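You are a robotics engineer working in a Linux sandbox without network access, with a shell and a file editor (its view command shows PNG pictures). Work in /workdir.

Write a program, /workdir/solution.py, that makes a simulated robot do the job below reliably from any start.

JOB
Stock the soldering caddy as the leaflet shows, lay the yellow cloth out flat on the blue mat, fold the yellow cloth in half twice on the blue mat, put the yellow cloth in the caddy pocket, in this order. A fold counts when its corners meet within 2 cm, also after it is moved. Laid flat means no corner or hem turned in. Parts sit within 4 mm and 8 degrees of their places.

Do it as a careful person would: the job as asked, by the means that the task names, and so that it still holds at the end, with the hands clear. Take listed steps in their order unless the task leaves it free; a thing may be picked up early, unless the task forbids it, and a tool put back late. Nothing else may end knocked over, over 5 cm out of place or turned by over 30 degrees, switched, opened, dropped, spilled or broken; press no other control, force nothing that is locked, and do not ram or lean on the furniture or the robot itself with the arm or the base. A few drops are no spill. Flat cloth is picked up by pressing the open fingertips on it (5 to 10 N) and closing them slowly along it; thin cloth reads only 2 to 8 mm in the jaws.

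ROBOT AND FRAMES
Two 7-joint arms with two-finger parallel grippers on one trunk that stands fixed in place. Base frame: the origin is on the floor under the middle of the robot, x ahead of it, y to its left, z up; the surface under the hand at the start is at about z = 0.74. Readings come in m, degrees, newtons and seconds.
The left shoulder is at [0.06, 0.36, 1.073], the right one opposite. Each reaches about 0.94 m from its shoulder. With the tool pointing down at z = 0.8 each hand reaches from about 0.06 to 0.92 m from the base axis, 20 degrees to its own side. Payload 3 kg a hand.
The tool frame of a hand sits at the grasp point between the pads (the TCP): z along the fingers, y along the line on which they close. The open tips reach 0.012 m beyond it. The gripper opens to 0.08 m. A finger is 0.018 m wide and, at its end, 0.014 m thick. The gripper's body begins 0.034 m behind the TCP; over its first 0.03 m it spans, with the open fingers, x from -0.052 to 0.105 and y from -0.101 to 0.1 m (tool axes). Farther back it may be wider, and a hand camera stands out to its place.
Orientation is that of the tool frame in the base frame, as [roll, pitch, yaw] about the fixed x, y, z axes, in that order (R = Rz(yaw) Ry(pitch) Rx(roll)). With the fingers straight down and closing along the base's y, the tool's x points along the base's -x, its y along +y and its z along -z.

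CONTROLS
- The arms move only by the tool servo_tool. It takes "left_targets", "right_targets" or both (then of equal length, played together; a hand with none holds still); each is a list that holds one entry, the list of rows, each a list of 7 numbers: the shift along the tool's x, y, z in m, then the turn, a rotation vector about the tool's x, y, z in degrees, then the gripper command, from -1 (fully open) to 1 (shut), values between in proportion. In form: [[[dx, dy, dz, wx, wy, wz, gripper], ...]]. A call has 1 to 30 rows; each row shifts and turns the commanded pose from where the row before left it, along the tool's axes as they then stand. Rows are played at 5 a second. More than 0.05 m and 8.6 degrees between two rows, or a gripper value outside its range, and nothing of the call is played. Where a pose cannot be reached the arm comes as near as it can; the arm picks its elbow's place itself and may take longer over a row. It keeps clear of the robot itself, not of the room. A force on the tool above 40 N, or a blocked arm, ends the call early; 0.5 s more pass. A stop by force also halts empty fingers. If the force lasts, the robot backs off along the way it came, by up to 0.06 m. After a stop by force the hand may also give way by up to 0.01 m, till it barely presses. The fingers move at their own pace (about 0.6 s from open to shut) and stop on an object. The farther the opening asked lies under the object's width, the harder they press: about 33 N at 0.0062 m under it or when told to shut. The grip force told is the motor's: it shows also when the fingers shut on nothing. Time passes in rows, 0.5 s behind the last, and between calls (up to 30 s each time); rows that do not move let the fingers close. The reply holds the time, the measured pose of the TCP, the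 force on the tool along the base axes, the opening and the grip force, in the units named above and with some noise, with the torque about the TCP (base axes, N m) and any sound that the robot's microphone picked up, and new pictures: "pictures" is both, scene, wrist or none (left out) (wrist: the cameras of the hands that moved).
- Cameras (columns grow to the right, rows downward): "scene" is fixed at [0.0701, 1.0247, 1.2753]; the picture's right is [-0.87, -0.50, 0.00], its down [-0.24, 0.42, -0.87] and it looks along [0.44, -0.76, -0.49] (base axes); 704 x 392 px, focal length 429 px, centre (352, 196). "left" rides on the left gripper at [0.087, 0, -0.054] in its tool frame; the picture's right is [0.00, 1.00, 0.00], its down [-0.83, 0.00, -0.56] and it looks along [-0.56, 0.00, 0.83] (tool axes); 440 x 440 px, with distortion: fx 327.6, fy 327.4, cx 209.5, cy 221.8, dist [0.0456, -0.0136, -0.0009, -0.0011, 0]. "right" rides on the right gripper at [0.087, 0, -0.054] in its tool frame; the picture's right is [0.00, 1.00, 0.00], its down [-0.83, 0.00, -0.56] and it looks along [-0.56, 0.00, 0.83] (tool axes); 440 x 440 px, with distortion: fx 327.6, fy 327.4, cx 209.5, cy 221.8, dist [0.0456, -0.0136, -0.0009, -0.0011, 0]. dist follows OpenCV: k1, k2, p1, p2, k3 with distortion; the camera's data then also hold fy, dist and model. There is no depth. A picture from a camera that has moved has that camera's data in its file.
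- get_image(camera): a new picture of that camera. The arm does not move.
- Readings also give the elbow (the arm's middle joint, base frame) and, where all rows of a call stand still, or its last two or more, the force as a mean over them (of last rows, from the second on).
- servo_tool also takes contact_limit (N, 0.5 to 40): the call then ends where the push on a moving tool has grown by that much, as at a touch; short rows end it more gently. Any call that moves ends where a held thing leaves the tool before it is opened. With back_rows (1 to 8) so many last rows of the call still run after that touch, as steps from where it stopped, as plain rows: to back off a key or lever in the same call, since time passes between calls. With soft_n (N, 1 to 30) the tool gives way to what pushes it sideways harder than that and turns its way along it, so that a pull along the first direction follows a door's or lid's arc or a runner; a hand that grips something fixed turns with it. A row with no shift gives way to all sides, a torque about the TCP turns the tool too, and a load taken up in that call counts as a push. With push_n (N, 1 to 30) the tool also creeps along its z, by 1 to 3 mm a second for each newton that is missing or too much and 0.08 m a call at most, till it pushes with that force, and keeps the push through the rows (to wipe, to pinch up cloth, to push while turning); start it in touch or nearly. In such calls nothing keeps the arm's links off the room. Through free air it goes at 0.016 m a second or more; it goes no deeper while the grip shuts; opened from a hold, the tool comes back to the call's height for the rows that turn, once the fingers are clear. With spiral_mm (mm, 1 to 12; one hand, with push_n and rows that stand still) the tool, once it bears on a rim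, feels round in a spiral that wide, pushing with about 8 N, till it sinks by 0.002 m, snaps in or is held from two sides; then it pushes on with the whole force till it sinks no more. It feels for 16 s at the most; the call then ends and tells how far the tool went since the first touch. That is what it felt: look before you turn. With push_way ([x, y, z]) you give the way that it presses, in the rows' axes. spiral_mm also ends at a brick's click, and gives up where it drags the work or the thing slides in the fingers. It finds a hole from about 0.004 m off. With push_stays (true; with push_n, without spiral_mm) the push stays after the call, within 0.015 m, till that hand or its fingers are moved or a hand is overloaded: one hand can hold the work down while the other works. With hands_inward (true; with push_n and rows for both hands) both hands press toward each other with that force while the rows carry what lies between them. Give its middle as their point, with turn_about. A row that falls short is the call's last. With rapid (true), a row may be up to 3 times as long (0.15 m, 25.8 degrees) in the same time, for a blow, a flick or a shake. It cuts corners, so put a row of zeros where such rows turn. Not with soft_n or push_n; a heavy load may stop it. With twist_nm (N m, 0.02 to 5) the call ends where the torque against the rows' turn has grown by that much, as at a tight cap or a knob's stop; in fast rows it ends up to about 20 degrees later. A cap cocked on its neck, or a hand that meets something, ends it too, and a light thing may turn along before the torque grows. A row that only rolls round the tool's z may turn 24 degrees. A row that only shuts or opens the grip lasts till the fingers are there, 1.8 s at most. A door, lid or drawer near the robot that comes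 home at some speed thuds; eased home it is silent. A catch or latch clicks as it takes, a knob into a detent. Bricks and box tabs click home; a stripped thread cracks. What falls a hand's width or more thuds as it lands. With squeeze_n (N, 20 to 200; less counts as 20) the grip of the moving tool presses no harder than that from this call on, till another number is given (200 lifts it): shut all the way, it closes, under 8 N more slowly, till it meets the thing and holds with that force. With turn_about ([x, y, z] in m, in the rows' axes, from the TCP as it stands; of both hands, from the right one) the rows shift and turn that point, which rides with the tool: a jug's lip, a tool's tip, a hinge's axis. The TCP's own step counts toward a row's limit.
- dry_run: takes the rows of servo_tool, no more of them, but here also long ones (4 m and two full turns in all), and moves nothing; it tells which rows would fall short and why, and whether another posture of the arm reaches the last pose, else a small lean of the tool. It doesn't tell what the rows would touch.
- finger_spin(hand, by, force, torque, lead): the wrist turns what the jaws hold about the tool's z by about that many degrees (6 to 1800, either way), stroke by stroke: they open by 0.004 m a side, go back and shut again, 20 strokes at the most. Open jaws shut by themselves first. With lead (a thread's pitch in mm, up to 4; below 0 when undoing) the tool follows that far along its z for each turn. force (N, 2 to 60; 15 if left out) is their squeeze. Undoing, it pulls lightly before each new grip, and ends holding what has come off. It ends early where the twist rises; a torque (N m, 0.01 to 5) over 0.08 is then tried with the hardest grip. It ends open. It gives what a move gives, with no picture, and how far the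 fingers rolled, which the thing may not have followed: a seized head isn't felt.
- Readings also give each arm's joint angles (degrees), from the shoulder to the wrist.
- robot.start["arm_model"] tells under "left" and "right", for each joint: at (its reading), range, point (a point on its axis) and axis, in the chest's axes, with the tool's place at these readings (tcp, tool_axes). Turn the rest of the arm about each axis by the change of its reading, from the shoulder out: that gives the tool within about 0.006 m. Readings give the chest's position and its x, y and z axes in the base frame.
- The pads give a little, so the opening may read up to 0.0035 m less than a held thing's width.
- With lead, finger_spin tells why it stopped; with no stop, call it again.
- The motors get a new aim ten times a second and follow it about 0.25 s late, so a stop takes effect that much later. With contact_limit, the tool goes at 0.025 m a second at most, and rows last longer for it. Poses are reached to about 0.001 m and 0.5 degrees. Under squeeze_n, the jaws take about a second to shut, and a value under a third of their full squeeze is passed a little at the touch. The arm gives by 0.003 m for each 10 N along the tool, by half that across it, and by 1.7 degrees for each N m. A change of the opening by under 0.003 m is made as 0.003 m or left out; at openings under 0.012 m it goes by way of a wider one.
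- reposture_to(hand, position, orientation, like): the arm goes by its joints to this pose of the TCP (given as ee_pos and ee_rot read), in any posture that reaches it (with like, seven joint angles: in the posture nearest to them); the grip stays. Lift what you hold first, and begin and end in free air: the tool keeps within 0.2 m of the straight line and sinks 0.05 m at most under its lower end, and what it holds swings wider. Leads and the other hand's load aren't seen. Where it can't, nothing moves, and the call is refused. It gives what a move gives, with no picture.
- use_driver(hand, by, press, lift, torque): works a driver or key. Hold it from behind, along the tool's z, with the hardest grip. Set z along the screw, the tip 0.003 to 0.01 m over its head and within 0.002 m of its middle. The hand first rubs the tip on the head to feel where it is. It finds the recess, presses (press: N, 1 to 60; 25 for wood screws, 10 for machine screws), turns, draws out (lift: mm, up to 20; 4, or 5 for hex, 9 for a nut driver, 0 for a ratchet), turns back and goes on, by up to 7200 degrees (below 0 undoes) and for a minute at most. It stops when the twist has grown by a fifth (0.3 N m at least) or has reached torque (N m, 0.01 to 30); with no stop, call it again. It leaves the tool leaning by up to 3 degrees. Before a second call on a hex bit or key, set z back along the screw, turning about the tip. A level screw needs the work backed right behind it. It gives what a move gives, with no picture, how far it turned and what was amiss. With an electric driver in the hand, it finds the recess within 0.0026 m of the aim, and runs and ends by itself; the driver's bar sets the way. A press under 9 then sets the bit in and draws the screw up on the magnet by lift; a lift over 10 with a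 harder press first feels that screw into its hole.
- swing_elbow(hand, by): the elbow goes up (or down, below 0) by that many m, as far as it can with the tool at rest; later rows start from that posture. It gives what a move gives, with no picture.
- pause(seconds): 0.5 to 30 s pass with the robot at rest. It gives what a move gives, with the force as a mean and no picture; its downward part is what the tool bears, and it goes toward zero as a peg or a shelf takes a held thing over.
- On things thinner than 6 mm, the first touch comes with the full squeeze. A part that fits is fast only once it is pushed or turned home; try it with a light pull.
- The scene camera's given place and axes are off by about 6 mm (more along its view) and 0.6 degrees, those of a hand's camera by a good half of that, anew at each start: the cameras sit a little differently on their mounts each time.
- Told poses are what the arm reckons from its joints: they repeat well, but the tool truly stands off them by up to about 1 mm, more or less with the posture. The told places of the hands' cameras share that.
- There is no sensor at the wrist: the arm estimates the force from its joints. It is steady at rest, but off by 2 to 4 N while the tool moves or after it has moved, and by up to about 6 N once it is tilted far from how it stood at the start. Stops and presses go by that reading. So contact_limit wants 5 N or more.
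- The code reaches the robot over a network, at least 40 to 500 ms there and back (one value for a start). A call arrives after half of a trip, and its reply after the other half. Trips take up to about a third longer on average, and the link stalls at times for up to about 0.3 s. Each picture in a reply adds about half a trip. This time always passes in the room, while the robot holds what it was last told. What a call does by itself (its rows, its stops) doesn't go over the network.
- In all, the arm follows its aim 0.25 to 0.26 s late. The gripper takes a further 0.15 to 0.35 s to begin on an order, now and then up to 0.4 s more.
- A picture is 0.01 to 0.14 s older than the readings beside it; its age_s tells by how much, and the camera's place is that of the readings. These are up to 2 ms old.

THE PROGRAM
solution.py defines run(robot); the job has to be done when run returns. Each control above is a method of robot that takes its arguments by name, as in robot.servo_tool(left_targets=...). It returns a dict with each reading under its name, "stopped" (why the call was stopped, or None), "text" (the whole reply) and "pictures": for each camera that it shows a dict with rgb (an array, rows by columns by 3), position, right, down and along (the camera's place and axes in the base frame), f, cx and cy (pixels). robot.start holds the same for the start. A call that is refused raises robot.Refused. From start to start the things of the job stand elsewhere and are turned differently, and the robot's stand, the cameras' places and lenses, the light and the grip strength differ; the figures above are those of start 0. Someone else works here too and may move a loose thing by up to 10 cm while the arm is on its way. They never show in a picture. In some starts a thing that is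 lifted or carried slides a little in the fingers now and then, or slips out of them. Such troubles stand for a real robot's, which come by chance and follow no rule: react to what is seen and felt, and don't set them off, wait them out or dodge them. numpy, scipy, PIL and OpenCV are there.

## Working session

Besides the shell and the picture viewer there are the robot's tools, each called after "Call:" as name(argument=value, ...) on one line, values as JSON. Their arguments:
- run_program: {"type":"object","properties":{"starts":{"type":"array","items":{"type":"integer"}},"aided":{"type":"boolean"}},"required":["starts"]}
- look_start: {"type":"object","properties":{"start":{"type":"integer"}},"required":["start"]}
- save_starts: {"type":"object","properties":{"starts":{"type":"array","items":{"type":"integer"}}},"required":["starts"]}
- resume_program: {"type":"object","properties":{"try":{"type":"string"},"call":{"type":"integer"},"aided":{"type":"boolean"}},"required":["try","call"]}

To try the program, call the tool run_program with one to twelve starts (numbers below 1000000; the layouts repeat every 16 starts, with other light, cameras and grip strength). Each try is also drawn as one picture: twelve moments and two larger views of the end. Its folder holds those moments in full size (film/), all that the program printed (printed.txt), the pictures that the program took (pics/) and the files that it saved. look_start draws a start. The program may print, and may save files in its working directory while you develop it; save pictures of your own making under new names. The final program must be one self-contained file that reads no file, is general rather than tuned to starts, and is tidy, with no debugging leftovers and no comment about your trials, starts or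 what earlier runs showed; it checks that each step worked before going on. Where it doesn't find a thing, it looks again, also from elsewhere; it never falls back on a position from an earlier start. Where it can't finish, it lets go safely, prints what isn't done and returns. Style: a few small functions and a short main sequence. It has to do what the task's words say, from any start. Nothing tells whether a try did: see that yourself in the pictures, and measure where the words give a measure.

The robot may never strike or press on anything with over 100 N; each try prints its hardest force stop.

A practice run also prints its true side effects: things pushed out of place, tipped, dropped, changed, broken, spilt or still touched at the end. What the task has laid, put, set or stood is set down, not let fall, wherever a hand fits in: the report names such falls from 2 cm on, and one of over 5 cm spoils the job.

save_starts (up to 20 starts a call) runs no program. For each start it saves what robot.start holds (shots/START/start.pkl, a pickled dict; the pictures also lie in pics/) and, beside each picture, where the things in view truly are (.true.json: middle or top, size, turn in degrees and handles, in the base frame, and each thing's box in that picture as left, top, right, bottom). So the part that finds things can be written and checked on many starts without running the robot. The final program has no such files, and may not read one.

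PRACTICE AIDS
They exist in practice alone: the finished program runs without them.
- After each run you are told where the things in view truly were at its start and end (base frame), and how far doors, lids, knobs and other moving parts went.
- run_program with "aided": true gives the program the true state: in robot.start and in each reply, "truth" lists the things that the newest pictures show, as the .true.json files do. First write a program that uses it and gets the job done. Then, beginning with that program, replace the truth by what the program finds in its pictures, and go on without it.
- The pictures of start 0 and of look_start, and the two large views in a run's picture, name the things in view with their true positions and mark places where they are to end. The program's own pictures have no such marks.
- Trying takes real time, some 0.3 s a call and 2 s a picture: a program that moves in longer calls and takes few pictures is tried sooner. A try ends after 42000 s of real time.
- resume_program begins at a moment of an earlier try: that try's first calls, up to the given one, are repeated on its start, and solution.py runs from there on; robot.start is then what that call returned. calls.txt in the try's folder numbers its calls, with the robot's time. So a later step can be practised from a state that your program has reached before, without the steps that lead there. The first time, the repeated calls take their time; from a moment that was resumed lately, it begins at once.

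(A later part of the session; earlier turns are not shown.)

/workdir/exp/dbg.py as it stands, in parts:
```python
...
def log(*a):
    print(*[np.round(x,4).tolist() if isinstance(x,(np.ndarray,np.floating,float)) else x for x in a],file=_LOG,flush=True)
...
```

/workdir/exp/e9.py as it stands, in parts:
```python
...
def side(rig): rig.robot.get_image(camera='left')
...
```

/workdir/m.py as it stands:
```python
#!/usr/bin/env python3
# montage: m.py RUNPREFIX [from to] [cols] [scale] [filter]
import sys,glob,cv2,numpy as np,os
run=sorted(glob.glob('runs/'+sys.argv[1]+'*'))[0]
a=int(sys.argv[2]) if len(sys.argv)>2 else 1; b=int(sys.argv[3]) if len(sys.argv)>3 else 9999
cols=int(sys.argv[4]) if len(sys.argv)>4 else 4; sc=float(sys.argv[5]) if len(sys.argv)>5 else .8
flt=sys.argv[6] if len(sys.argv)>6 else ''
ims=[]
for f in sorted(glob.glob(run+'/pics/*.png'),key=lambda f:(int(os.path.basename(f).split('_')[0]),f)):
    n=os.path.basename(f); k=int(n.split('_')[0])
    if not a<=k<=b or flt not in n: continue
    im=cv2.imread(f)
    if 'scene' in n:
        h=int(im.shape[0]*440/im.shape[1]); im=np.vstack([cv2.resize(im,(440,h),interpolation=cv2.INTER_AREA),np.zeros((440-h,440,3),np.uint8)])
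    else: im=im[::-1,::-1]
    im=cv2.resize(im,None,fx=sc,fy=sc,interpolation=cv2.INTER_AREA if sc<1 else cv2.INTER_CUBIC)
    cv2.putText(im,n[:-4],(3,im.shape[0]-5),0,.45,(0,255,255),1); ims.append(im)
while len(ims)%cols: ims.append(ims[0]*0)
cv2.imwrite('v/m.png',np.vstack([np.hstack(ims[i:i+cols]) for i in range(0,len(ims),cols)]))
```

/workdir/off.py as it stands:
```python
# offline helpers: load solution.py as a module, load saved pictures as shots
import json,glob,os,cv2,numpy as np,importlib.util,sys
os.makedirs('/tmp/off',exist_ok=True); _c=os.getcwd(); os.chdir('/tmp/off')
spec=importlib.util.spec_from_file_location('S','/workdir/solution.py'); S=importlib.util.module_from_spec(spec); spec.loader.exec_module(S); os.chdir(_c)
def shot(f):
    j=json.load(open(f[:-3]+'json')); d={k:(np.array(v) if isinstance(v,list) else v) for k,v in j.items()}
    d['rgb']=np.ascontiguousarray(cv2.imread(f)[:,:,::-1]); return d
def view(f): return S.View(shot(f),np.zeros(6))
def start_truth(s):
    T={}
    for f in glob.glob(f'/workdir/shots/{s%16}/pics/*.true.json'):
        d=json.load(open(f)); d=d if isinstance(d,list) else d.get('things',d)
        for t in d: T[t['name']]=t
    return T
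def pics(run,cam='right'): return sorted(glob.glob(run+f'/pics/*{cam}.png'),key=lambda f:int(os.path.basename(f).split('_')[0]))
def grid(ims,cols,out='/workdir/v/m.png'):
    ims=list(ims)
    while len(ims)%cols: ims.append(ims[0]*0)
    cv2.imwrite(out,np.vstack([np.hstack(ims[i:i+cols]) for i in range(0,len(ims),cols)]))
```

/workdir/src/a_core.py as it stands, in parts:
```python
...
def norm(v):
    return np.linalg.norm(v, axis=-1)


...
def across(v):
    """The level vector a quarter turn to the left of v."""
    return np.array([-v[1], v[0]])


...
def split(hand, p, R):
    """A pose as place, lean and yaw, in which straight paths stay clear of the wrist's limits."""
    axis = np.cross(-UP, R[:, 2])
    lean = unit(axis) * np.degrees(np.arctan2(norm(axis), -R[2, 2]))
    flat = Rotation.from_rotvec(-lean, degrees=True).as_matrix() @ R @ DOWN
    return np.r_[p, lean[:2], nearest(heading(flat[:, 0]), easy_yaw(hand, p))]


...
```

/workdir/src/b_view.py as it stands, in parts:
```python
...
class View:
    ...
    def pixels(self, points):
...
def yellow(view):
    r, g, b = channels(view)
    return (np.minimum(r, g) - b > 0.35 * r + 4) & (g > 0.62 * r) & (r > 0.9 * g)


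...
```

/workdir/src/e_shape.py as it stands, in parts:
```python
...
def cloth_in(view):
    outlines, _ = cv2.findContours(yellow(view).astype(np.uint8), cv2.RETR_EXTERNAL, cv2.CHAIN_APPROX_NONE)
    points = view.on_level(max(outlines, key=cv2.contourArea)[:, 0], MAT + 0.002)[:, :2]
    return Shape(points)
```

View /workdir/v/m.png

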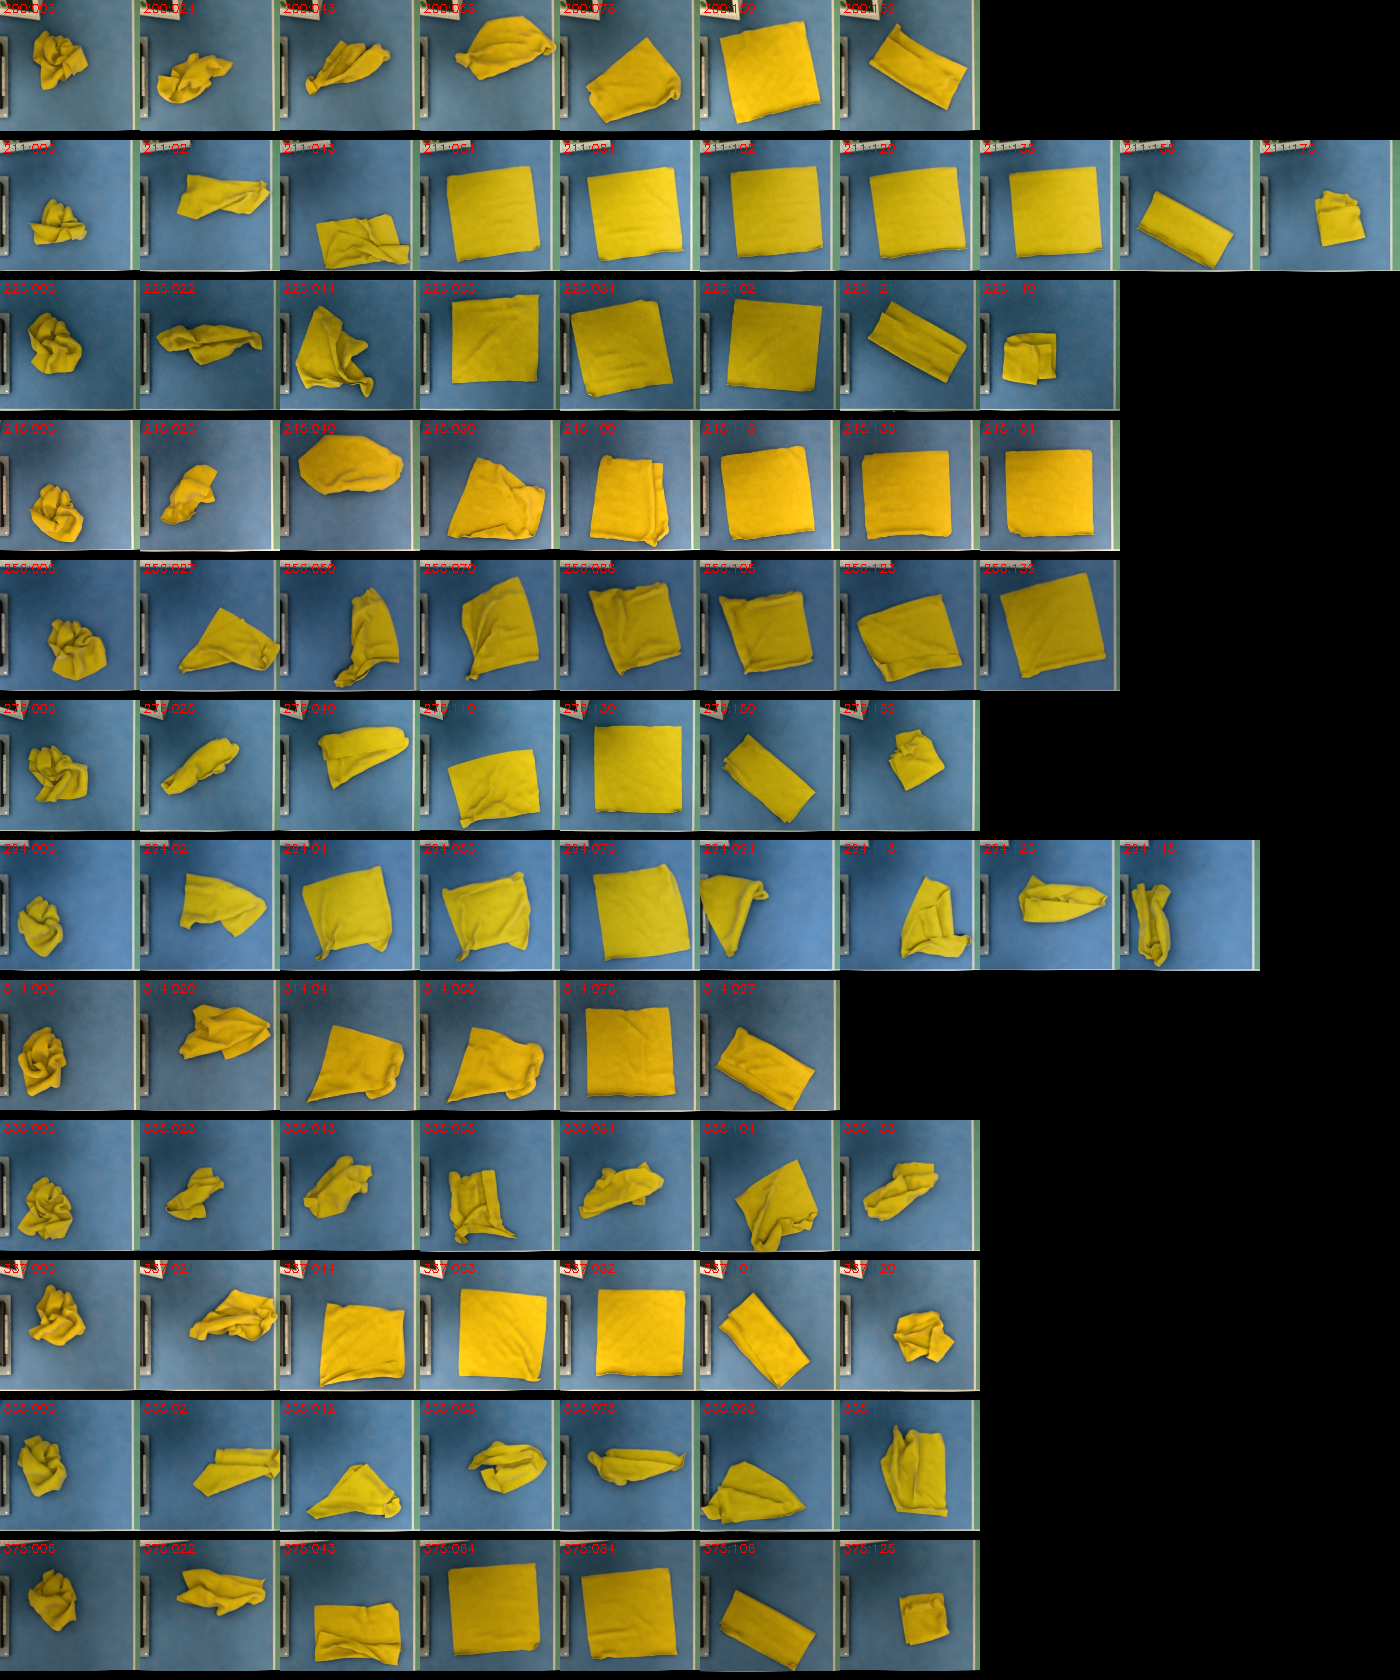

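```bash
cd /workdir
grep -h "SHORT\|STOP\|refused" runs/024_start{200,276,245,335,365,294}/log.txt | cut -c1-125 | awk '{k=$1 $3 substr($4,1,5) $NF} !(seen[$1 $3 substr($4,1,5)]++)' | head -24; echo; grep -h "tightened" runs/024_*/log.txt | awk '{printf "%s>%s(%s,%s) ", $2,$4,$16,$27}'; echo; sed -n '/^FLAT/,$p' runs/024_start{211,375}/log.txt | grep -v "unwind\|place\|^\[\[" | cut -c1-200
```

```text
  SHORT 60.5 {'left': [0.001, 0.0, -0.004, 0.254, 0.328, 0.032]}
  SHORT 88.5 {'right': [-0.002, 0.002, -0.003, 0.011, -0.2, 0.1]}
  STOP 121.7 stopped in row 10 (right hand): the force on the tool changed by as much as was asked; the commanded pose now li
  SHORT 175.8 {'left': [-0.144, -0.414, -0.214, -2.302, -0.285, -15.506]}
  SHORT 191.8 {'left': [-0.054, -0.058, -0.03, -1.192, 1.382, 48.119]}
  SHORT 107.9 {'right': [-0.125, -0.109, -0.38, 1.194, -3.951, 87.248]}
  unwind refused it found no way there; nothing moved
  SHORT 132.7 {'left': [0.018, 0.148, 0.046, -0.332, 0.048, 32.646]}
  SHORT 156.7 {'left': [0.022, 0.221, 0.083, 0.108, -0.793, 7.964]}
  SHORT 325.8 {'left': [0.0, 0.02, 0.073, -0.292, -0.058, -0.031], 'right': [-0.0, 0.002, 0.035, 0.065, 0.051, -0.065]}
  SHORT 283.6 {'right': [0.015, 0.0, -0.278, 0.825, -10.616, 82.296]}

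0.172>0.200(0.8,,1.1,) 0.203>0.204(-0.8,,2.0,) 0.199>0.207(-2.1,,1.6,) 0.208>0.267(-2.9,,1.9,) 0.238>0.242(-4.5,,1.5,) 0.249>0.259(-5.4,,3.0,) 0.248>0.279(-3.7,,3.4,) 0.250>0.262(-5.6,,3.5,) 0.119>0.123(-2.3,,3.1,) 0.166>0.214(-1.8,,3.1,) 0.264>0.283(-1.9,,2.6,) 0.249>0.261(-2.3,,2.7,) 0.164>0.206(-3.7,,3.9,) 0.168>0.182(-1.5,,3.8,) 0.163>0.243(-2.6,,2.3,) 0.237>0.259(-0.4,,-0.6,) 0.245>0.250(-2.3,,3.2,) 0.246>0.253(-1.5,,3.4,) 0.119>0.259(-2.8,,2.2,) 0.151>0.147(-3.9,,3.8,) 0.195>0.220(-3.0,,1.7,) 0.155>0.160(-2.6,,1.2,) 0.192>0.209(-3.4,,3.0,) 0.220>0.237(-4.4,,3.8,) 0.249>0.268(-3.9,,1.7,) 0.186>0.191(-1.8,,1.6,) 0.251>0.263(-2.7,,1.0,) 0.183>0.216(-2.3,,3.7,) 0.207>0.210(-0.7,,1.4,) 0.265>0.349(1.7,,1.5,) 0.141>0.162(-1.0,,4.0,) 0.226>0.290(1.8,,-0.6,) 0.192>0.218(-4.3,,2.9,) 0.184>0.183(-3.3,,0.9,) 0.152>0.163(-1.2,,1.9,) 0.143>0.158(-2.3,,2.5,) 0.214>0.223(-2.5,,3.8,) 0.166>0.247(-2.0,,3.6,) 0.234>0.237(-2.9,,2.9,) 0.245>0.252(-1.6,,4.3,) 0.239>0.272(-4.1,,3.9,) 0.176>0.183(-2.2,,2.2,) 0.119>0.128(-2.4,,3.1,) 0.188>0.200(-4.1,,1.9,) 0.207>0.218(-2.3,,1.5,) 0.256>0.265(-3.1,,1.6,) 
FLAT 301.0
pinched stretch [0.28 0.09] t 316.3 real 1792 | l [0.5935, -0.1639, 0.7538] F [-0.7, 0.8, 5.8] w 0.011 | r [0.6136, -0.4275, 0.7529] F [1.2, 1.4, 5.2] w 0.011
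  below [0.4136, -0.2531] [[0.4715, -0.1211], [0.3159, -0.3735]]
  true [[0.406, -0.422, 0.802], [0.309, -0.367, 0.76], [0.443, -0.108, 0.752], [0.551, -0.169, 0.802]] open 0.6 top 0.817 
let go flipped True way [-0.87  0.5 ] t 330.1 real 1908 | l [0.4895, -0.1495, 0.7589] F [-1.4, 0.5, -0.9] w 0.011 | r [0.3502, -0.3747, 0.7606] F [-0.8, 1.0, -1.0] w 0.011
state [[0.31, -0.369, 0.756], [0.306, -0.367, 0.758], [0.443, -0.107, 0.752], [0.454, -0.118, 0.758]] open 0.51 top 0.758 
ONCE gaps [0.005, 0.017, 0.289, 0.29, 0.294, 0.294]
pinched stretch [0.12 0.11] t 362.7 real 2080 | l [0.4476, -0.1516, 0.7559] F [1.3, 2.0, 3.3] w 0.0084 | r [0.5368, -0.1912, 0.7559] F [-1.5, 1.3, 8.0] w 0.0058
  below [0.5251, -0.3272] [[0.5157, -0.2419], [0.5261, -0.3799]]
  true [[0.542, -0.243, 0.741], [0.564, -0.266, 0.743], [0.441, -0.271, 0.802], [0.441, -0.28, 0.813]] open 0.29 top 0.828 
let go flipped False way [0.98 0.17] t 375.7 real 2179 | l [0.4881, -0.2672, 0.7654] F [-3.7, -1.6, -1.2] w 0.0052 | r [0.4948, -0.3652, 0.7658] F [-2.2, -1.5, 1.3] w 0.0023
state [[0.544, -0.238, 0.741], [0.57, -0.264, 0.741], [0.502, -0.247, 0.744], [0.506, -0.254, 0.755]] open 0.28 top 0.766 
TWICE gaps [0.014, 0.037, 0.043, 0.044, 0.066, 0.07]
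pinched stretch [ 0.26 -0.01] t 407.0 real 2340 | l [0.503, -0.2574, 0.7566] F [-0.9, -0.8, 5.7] w 0.0049 | r [0.4978, -0.3509, 0.7592] F [-2.5, -1.4, 6.4] w 0.0067
POCKET gaps [0.019, 0.033, 0.053, 0.066, 0.07, 0.083]
end [[0.453, 0.104, 0.758], [0.468, 0.075, 0.762], [0.403, 0.088, 0.763], [0.386, 0.084, 0.755]] open 0.24 top 0.787 
H [120, 130, 140, 150] [-10, 0, 10]
state [[0.642, -0.227, 0.755], [0.581, -0.29, 0.741], [0.487, -0.235, 0.741], [0.551, -0.141, 0.741]] open 0.25 top 0.8 
  flat? 0.2512 [0.0837, 0.2061, 0.0584, 0.1337] [0.0058, 0.005, 0.0044, 0.0016] [0.0148, 0.063, 0.0194, 0.0171]
  sweep right [0.6358, -0.221]
  SHORT 10.3 {'right': [-0.001, -0.002, -0.002, -0.374, 0.423, -0.058]}
pinched stretch [0.09] t 18.7 real 104 | r [0.5986, -0.2196, 0.7555] F [2.9, -0.1, 4.9] w 0.0043
let go flipped False way [ 0.05 -1.  ] t 27.1 real 199 | r [0.5795, -0.4505, 0.7697] F [-1.2, 1.1, -1.4] w 0.0034
state [[0.608, -0.466, 0.757], [0.539, -0.352, 0.741], [0.543, -0.17, 0.741], [0.614, -0.249, 0.741]] open 0.34 top 0.787 
  flat? 0.3406 [0.3283, 0.101, 0.2686, 0.0809] [0.0203, 0.0066, 0.001, 0.0186] [0.0522, 0.0298, 0.0173, 0.0053]
  plan -0.0218 left [[0.6375, -0.2067], [0.6117, -0.4119]] 0.0918
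pinched stretch [0.32 0.05] t 49.4 real 333 | l [0.6036, -0.2176, 0.7557] F [3.1, 1.2, 6.7] w 0.0043 | r [0.5761, -0.4033, 0.7551] F [2.2, -1.4, 6.6] w 0.0041
  STOP 56.1 stopped in row 7 (left hand): the force on the tool changed by as much as was asked; the commanded pose now lies on the row's line, as far along as th
tightened 0.188 to 0.200 t 56.1 real 412 | l [0.5811, -0.18, 1.042] F [-1.5, -4.1, -0.2] w 0.0027 | r [0.5972, -0.3854, 1.0427] F [-0.5, 1.9, -1.2] w 0.0038
let go flipped True way [-1.   -0.07] t 62.6 real 488 | l [0.3805, -0.1812, 0.7642] F [-0.9, 0.0, 7.0] w 0.0027 | r [0.3934, -0.3799, 0.7625] F [-2.8, -3.1, 13.8] w 0.0042
state [[0.321, -0.443, 0.743], [0.517, -0.416, 0.741], [0.521, -0.163, 0.741], [0.433, -0.186, 0.76]] open 0.6 top 0.768 
  flat? 0.6002 [0.2756, 0.1903, 0.2614, 0.2134] [0.0046, 0.0041, 0.0052, 0.0008] [0.0205, 0.0031, 0.0111, 0.0219]
  plan 1.0407 left [[0.5196, -0.182], [0.5233, -0.3876]] 0.1075
  STOP 96.6 stopped in row 4 (right hand): the force on the tool passed its limit at 50 N (the readings are from after the stop); the commanded pose is now the me
pinched stretch [ 0.22 -0.03] t 96.6 real 610 | l [0.4823, -0.1883, 0.7539] F [-0.5, -0.6, 1.5] w 0.0029 | r [0.4845, -0.3951, 0.7546] F [-0.9, -0.7, -0.8] w 0.002
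  STOP 103.6 stopped in row 7 (right hand): the force on the tool changed by as much as was asked; the commanded pose now lies on the row's line, as far along as t
tightened 0.207 to 0.218 t 103.6 real 664 | l [0.5818, -0.1708, 1.042] F [0.3, -2.3, -0.5] w 0.0029 | r [0.5976, -0.3947, 1.0428] F [-0.7, 1.5, 0.3] w 0.002
let go flipped True way [-1.   -0.07] t 110.0 real 731 | l [0.3795, -0.1802, 0.7591] F [-0.8, -0.5, -1.0] w 0.0029 | r [0.3949, -0.3973, 0.7593] F [0.2, -0.3, 1.1] w 0.002
state [[0.667, -0.435, 0.742], [0.39, -0.436, 0.762], [0.354, -0.165, 0.753], [0.641, -0.142, 0.741]] open 0.98 top 0.762 
  flat? 0.9781 [0.2883, 0.289, 0.2961, 0.294] [0.0011, 0.0065, 0.0017, 0.0165] [0.0108, 0.007, 0.0051, 0.0117]
  plan 2.4758 right [[0.6438, -0.1621], [0.6614, -0.4202]] 0.1376
pinched stretch [0.29 0.1 ] t 143.5 real 859 | l [0.6077, -0.1686, 0.7531] F [-1.4, 0.1, 8.6] w 0.0029 | r [0.6229, -0.4245, 0.7536] F [2.4, -3.0, 4.8] w 0.0104
  STOP 150.2 stopped in row 7 (left hand): the force on the tool changed by as much as was asked; the commanded pose now lies on the row's line, as far along as th
tightened 0.256 to 0.265 t 150.2 real 914 | l [0.58, -0.1482, 1.0424] F [-0.5, -3.1, 1.4] w 0.0029 | r [0.5991, -0.4181, 1.0421] F [-0.3, 1.6, -0.8] w 0.0105
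let go flipped True way [-1.   -0.07] t 156.6 real 960 | l [0.3789, -0.1655, 0.7601] F [-0.6, -1.6, 1.4] w 0.0029 | r [0.3967, -0.4286, 0.7592] F [1.0, 1.2, 0.4] w 0.0105
state [[0.357, -0.44, 0.75], [0.65, -0.411, 0.741], [0.619, -0.118, 0.741], [0.343, -0.159, 0.754]] open 0.97 top 0.755 
  flat? 0.9719 [0.2861, 0.2834, 0.3005, 0.2959] [0.0079, 0.0036, 0.0068, 0.0008] [0.0044, 0.0084, 0.0058, 0.0056]
FLAT 176.5
  STOP 191.0 stopped in row 14 (right hand): the held thing left the tool; the commanded pose is now the measured one
pinched stretch [0.25 0.09] t 193.0 real 1093 | l [0.5825, -0.139, 0.7581] F [-3.5, -2.4, 7.1] w 0.0036 | r [0.6126, -0.4067, 0.7548] F [1.0, -0.7, -1.0] w 0.0113
  below [0.4136, -0.2531] [[0.465, -0.1251], [0.3192, -0.3687]]
  true [[0.303, -0.364, 0.75], [0.413, -0.414, 0.801], [0.551, -0.165, 0.804], [0.444, -0.119, 0.756]] open 0.58 top 0.818 
let go flipped True way [-0.87  0.5 ] t 208.4 real 1212 | l [0.4884, -0.1472, 0.7607] F [1.4, -1.8, 1.3] w 0.0027 | r [0.3489, -0.3774, 0.7612] F [0.6, 0.5, -0.1] w 0.0113
state [[0.302, -0.364, 0.747], [0.329, -0.36, 0.758], [0.462, -0.115, 0.755], [0.443, -0.118, 0.755]] open 0.52 top 0.758 
ONCE gaps [0.019, 0.029, 0.268, 0.279, 0.284, 0.296]
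pinched stretch [0.12 0.11] t 243.0 real 1359 | l [0.4444, -0.1516, 0.7555] F [2.1, 0.5, 1.9] w 0.005 | r [0.5406, -0.1945, 0.7562] F [-3.2, 2.2, 6.7] w 0.0063
  below [0.5251, -0.3272] [[0.5273, -0.2534], [0.5441, -0.3849]]
  true [[0.549, -0.246, 0.742], [0.525, -0.275, 0.741], [0.444, -0.292, 0.81], [0.441, -0.279, 0.82]] open 0.29 top 0.83 
let go flipped False way [0.98 0.17] t 256.4 real 1487 | l [0.4993, -0.2717, 0.7638] F [0.5, 0.1, 0.8] w 0.0048 | r [0.5129, -0.3768, 0.7658] F [-1.3, -0.3, 0.9] w 0.0034
state [[0.551, -0.246, 0.745], [0.524, -0.274, 0.741], [0.524, -0.27, 0.749], [0.516, -0.266, 0.76]] open 0.27 top 0.775 
TWICE gaps [0.009, 0.014, 0.022, 0.036, 0.039, 0.043]
pinched stretch [0.27 0.04] t 291.6 real 1682 | l [0.511, -0.2742, 0.758] F [-0.6, -1.1, 6.9] w 0.0049 | r [0.5273, -0.3811, 0.762] F [-1.4, -0.4, 1.0] w 0.0029
POCKET gaps [0.017, 0.031, 0.036, 0.178, 0.192, 0.198]
end [[0.442, 0.108, 0.776], [0.565, -0.02, 0.765], [0.408, 0.1, 0.766], [0.42, 0.105, 0.755]] open 0.26 top 0.808 
```

```bash
cd /workdir && ./m.py 024_start211 159 200 6 0.56 t.png
```

```text
(no output)
```

View /workdir/v/m.png

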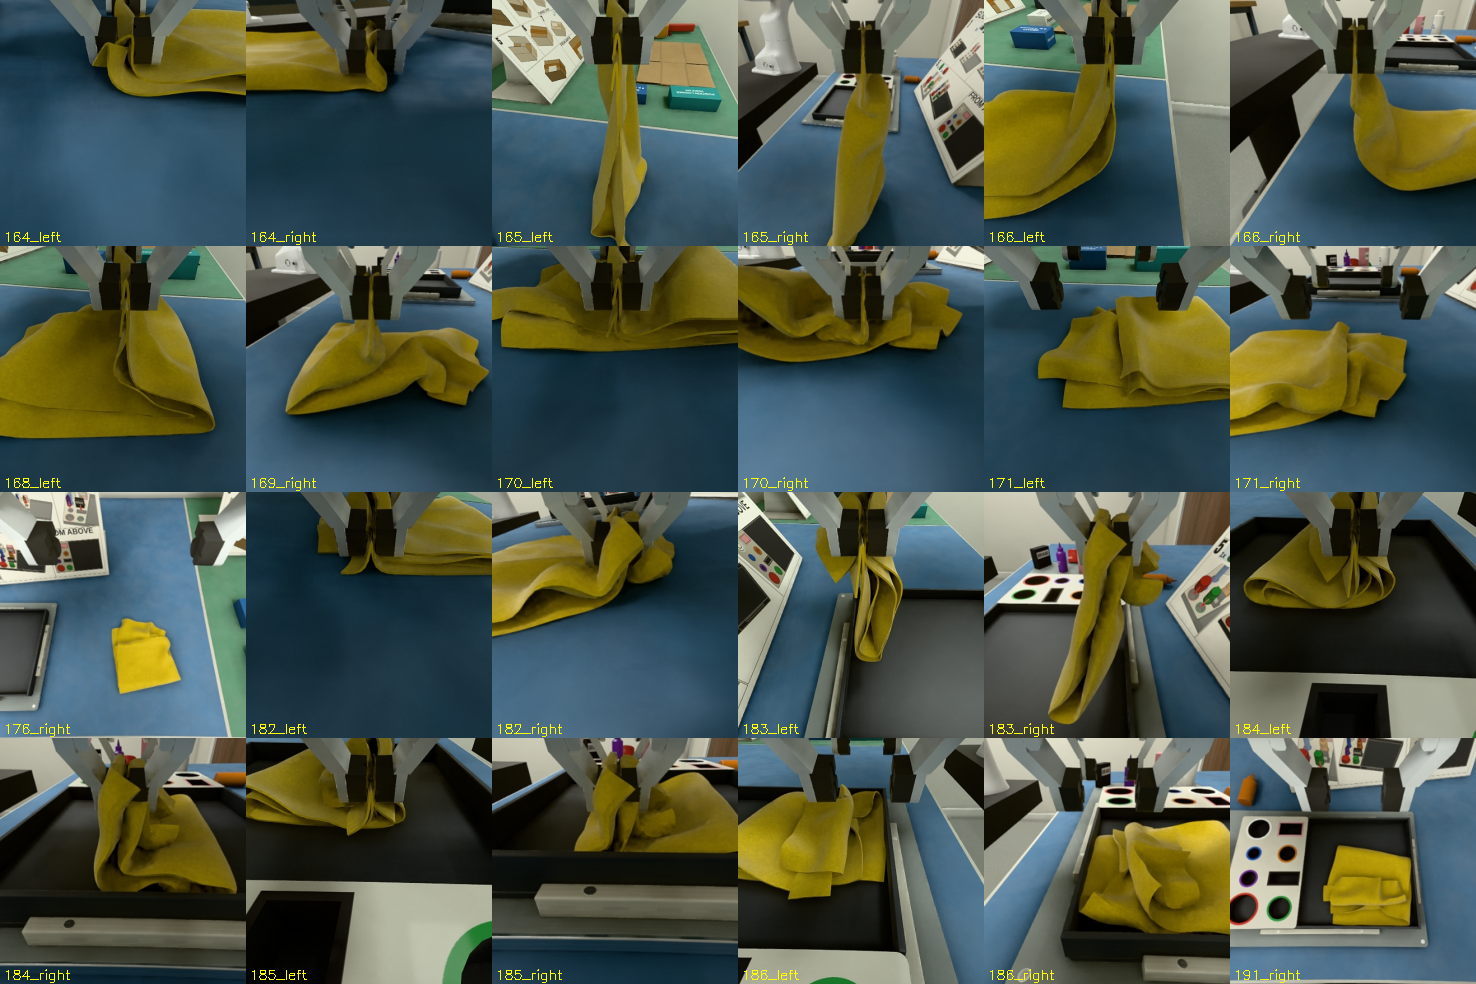

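```bash
cd /workdir && cat > t_rel.py <<'E'
import re,glob,sys,numpy as np,ast
out=[]
for f in sorted(sum([glob.glob('runs/%s_*/log.txt'%r) for r in sys.argv[1:]],[])):
    L=open(f).read().split('\n'); pin={}
    for i,l in enumerate(L):
        if l.startswith('pinched'): pin={h:float(w) for h,w in re.findall(r'\| (\w) \[.*?\] F \[.*?\] w ([\d.]+)',l)}; fold=0
        if l.startswith('  below'): fold=1
        if not l.startswith('let go'): continue
        nxt=next((m for m in L[i:] if m.startswith('state')),None)
        if not nxt: continue
        c=np.array(ast.literal_eval(nxt[6:nxt.index(' open')])); op=float(re.search(r'open ([\d.]+)',nxt).group(1))
        if op<.88 and not (fold and op>.45): continue
        way=np.array([float(x) for x in re.search(r'way \[(.*?)\]',l).group(1).split()]); fl='True' in l
        for h,p,F,w in re.findall(r'\| (\w) (\[.*?\]) F (\[.*?\]) w ([\d.]+)',l):
            p=np.array(eval(p)); d=c[:,:2]-p[:2]; k=np.argsort(np.linalg.norm(d,axis=1))[:1+fold]; k=k[np.argmax(c[k,2]-.2*(d[k]@way))]
            out.append((fl,float(w),d[k]@way,abs(d[k]@[-way[1],way[0]]),c[k,2]-.74,fold,p[2]-.74,eval(F)[2],f.split('/')[1][:3]+f.split('start')[1][:3]))
for o in sorted(out): print('flip %d w %.4f along %.3f side %.3f z %.3f fold %d tcp %.3f F %4.1f %s'%o)
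E
python3 t_rel.py 021 024 | awk '{print $2,$4,$6,$8,$10,$12,$14,$16}' | column -c 200
```

```text
bash: column: command not found
```

```bash
cd /workdir && cat > t_pin.py <<'E'
from off import *
import re,json
ims=[]
for run in ('024_start211','024_start375','024_start226','024_start337'):
    for f in pics('runs/'+run):
        v=view(f); im=cv2.imread(f)[::-1,::-1]
        if .79<v.at[2]<.815 and v.R[2,2]>-.87 and v.R[2,2]<-.78:
            c=im[20:190,150:320]; 
            if (c[40:70,45:125].max(2)<70).mean()>.3:
                c=cv2.resize(c,(150,150)); cv2.putText(c,run[-3:]+':'+os.path.basename(f)[:5],(2,146),0,.4,(255,255,255),1); ims.append(c)
print(len(ims)); grid(ims[:40],10)
E
python3 t_pin.py
```

```text
22
```

View /workdir/v/m.png

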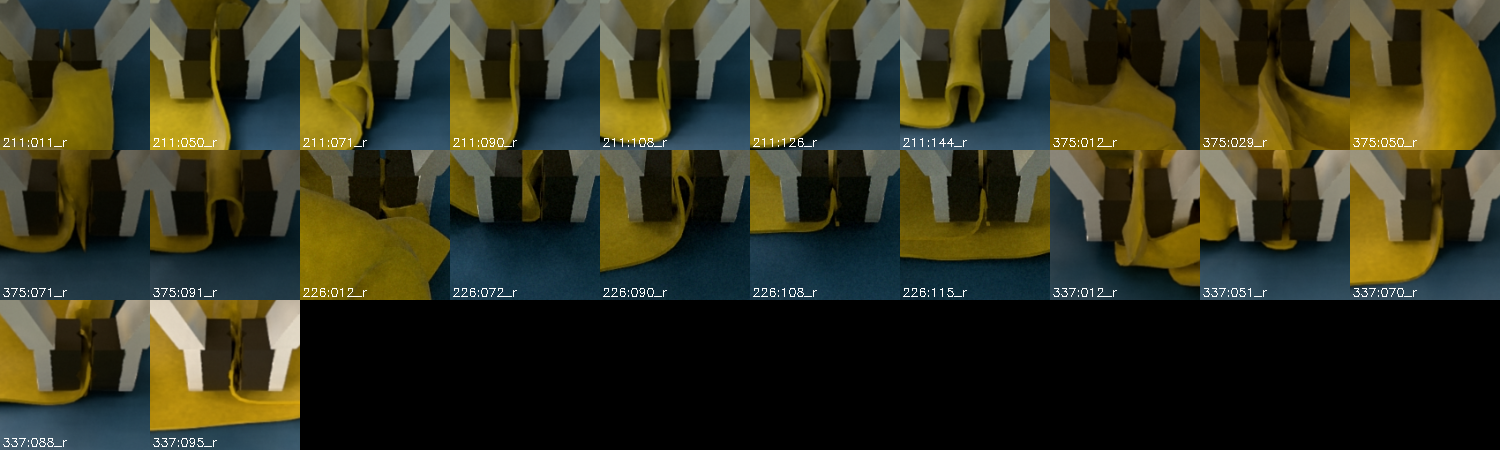

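```bash
cd /workdir && python3 t_rel.py 021 024 | awk '{printf "%s %s a%s s%s z%s f%s|", $2,substr($4,4),$6*1000,$8*1000,$10*1000,$12; if(NR%6==0)print ""}'
```

```text
0 024 a13 s15 z2 f1|0 024 a22 s8 z5 f1|0 027 a11 s13 z10 f1|0 029 a15 s11 z3 f1|0 030 a17 s8 z3 f1|0 031 a1 s10 z3 f1|
0 032 a28 s26 z11 f1|0 034 a33 s3 z13 f1|1 015 a16 s6 z1 f0|1 018 a4 s47 z19 f0|1 018 a15 s18 z6 f0|1 018 a28 s7 z2 f0|
1 019 a28 s21 z1 f0|1 019 a29 s15 z9 f0|1 019 a48 s12 z1 f0|1 020 a8 s38 z22 f0|1 020 a26 s9 z18 f0|1 023 a26 s14 z12 f0|
1 023 a27 s26 z7 f0|1 023 a68 s18 z13 f1|1 024 a33 s14 z14 f0|1 024 a38 s20 z11 f0|1 024 a40 s1 z1 f0|1 025 a30 s18 z14 f1|
1 025 a31 s13 z13 f0|1 026 a18 s86 z17 f0|1 026 a24 s25 z8 f0|1 026 a26 s7 z15 f1|1 026 a26 s14 z17 f0|1 026 a35 s12 z19 f0|
1 026 a40 s26 z14 f0|1 027 a33 s16 z11 f0|1 027 a36 s3 z10 f0|1 027 a39 s15 z15 f1|1 028 a40 s7 z1 f0|1 029 a20 s12 z1 f0|
1 029 a24 s11 z16 f0|1 029 a24 s17 z13 f0|1 029 a25 s16 z12 f0|1 029 a27 s3 z17 f0|1 029 a34 s18 z11 f1|1 029 a35 s20 z14 f0|
1 029 a35 s9 z14 f0|1 029 a37 s15 z14 f0|1 030 a26 s18 z14 f0|1 030 a55 s76 z1 f0|1 032 a42 s12 z7 f0|1 034 a28 s6 z13 f0|
1 034 a47 s16 z14 f1|1 034 a50 s17 z4 f0|1 034 a51 s8 z18 f0|1 035 a48 s4 z18 f0|1 040 a25 s22 z13 f0|1 064 a35 s1 z23 f0|
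1 077 a20 s68 z2 f0|1 088 a18 s21 z12 f0|1 098 a22 s19 z14 f0|1 099 a37 s12 z20 f0|1 102 a31 s8 z18 f0|1 105 a40 s9 z10 f0|
1 109 a40 s6 z16 f1|1 110 a42 s15 z18 f1|1 110 a47 s10 z18 f1|1 113 a26 s5 z18 f1|
```

```bash
cd /workdir
cat > t_once.py <<'E'
from off import *
import re,ast
ims=[]
for run in sorted(glob.glob('runs/024_*')+glob.glob('runs/021_*')):
    L=open(run+'/log.txt').read().split('\n')
    k=[i for i,l in enumerate(L) if l.startswith('ONCE')]
    if not k: continue
    l=L[k[0]-1]; c=np.array(ast.literal_eval(l[6:l.index(' open')])); bot=next(x for x in L[k[0]::-1] if x.startswith('  true')); bot=np.array(ast.literal_eval(bot[7:bot.index(' open')]))[:,2]<.78
    way=np.array([float(x) for x in re.search(r'way \[(.*?)\]',next(x for x in L[k[0]::-1] if x.startswith('let go'))).group(1).split()]); way/=np.linalg.norm(way); side=S.across(way)
    best=min(((abs(sh.area/.295**2-.52)+np.linalg.norm(sh.middle-c[:,:2].mean(0)+way*.07)*3,f,sh) for f in pics(run)[1:] for v in [view(f)] if v.at[2]>1.15 and v.R[2,2]<-.85 and S.yellow(v).sum()>500 for sh in [S.cloth_in(v)]),key=lambda t:t[0])
    _,f,sh=best; o=run[-3:]
    for s in (1,-1):
        e=[i for i in range(4) if (c[i,:2]-c[:,:2].mean(0))@side*s>0]; b=[i for i in e if bot[i]][0]; t=[i for i in e if not bot[i]][0]
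        lat=(sh.ring-c[b,:2])@side*-s; band=sh.ring[(lat>.015)&(lat<.045)]@way; cr,hem=band.min(),band.max()
        o+=' | b %3.0f t %3.0f sum %3.0f D %3.0f lat %3.0f zt %2.0f'%tuple(1000*np.array([c[b,:2]@way-cr,c[t,:2]@way-cr,c[b,:2]@way+c[t,:2]@way-2*cr,hem-cr,(c[t,:2]-c[b,:2])@side*s,c[t,2]-.74]))
    print(o)
    v=view(f); a,bb=np.meshgrid(np.linspace(.05,-.17,165),np.linspace(.19,-.19,285),indexing='ij'); m0=c[:,:2].mean(0)
    P=np.dstack([m0[0]+a*way[0]+bb*side[0],m0[1]+a*way[1]+bb*side[1],a*0+.745]); m=v.pixels(P).astype(np.float32); im=cv2.remap(v.rgb[:,:,::-1],m[...,0],m[...,1],cv2.INTER_CUBIC)
    for i in range(4): cv2.circle(im,(int((.19-(c[i,:2]-m0)@side)*750),int((.05-(c[i,:2]-m0)@way)*750)),2,(255,0,0) if bot[i] else (0,0,255),-1)
    cv2.putText(im,run[-3:],(2,12),0,.4,(0,0,255),1); ims.append(im)
grid(ims,5)
E
python3 t_once.py
```

```text
114 | b 158 t 104 sum 261 D 166 lat   8 zt  2 | b 144 t  95 sum 239 D 151 lat  -7 zt  5
t95 | b 144 t 126 sum 270 D 148 lat   4 zt 11 | b 132 t 121 sum 254 D 132 lat -18 zt 13
200 | b 169 t 118 sum 287 D 163 lat   1 zt  3 | b 148 t 102 sum 250 D 158 lat   4 zt 10
211 | b 136 t 131 sum 267 D 142 lat  -0 zt 16 | b 143 t 128 sum 271 D 142 lat  -4 zt 18
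226 | b 131 t  85 sum 216 D 152 lat   2 zt  3 | b 125 t  96 sum 222 D 153 lat  -4 zt  3
276 | b 140 t 150 sum 290 D 149 lat -14 zt 16 | b 145 t 128 sum 273 D 146 lat  10 zt 11
314 | b 162 t 127 sum 289 D 163 lat -17 zt 15 | b 161 t 127 sum 288 D 161 lat   0 zt  4
337 | b 148 t 144 sum 291 D 148 lat -11 zt 11 | b 173 t 123 sum 295 D 164 lat   9 zt 14
375 | b 145 t 124 sum 269 D 147 lat -17 zt 18 | b 142 t 127 sum 269 D 150 lat  12 zt 15
```

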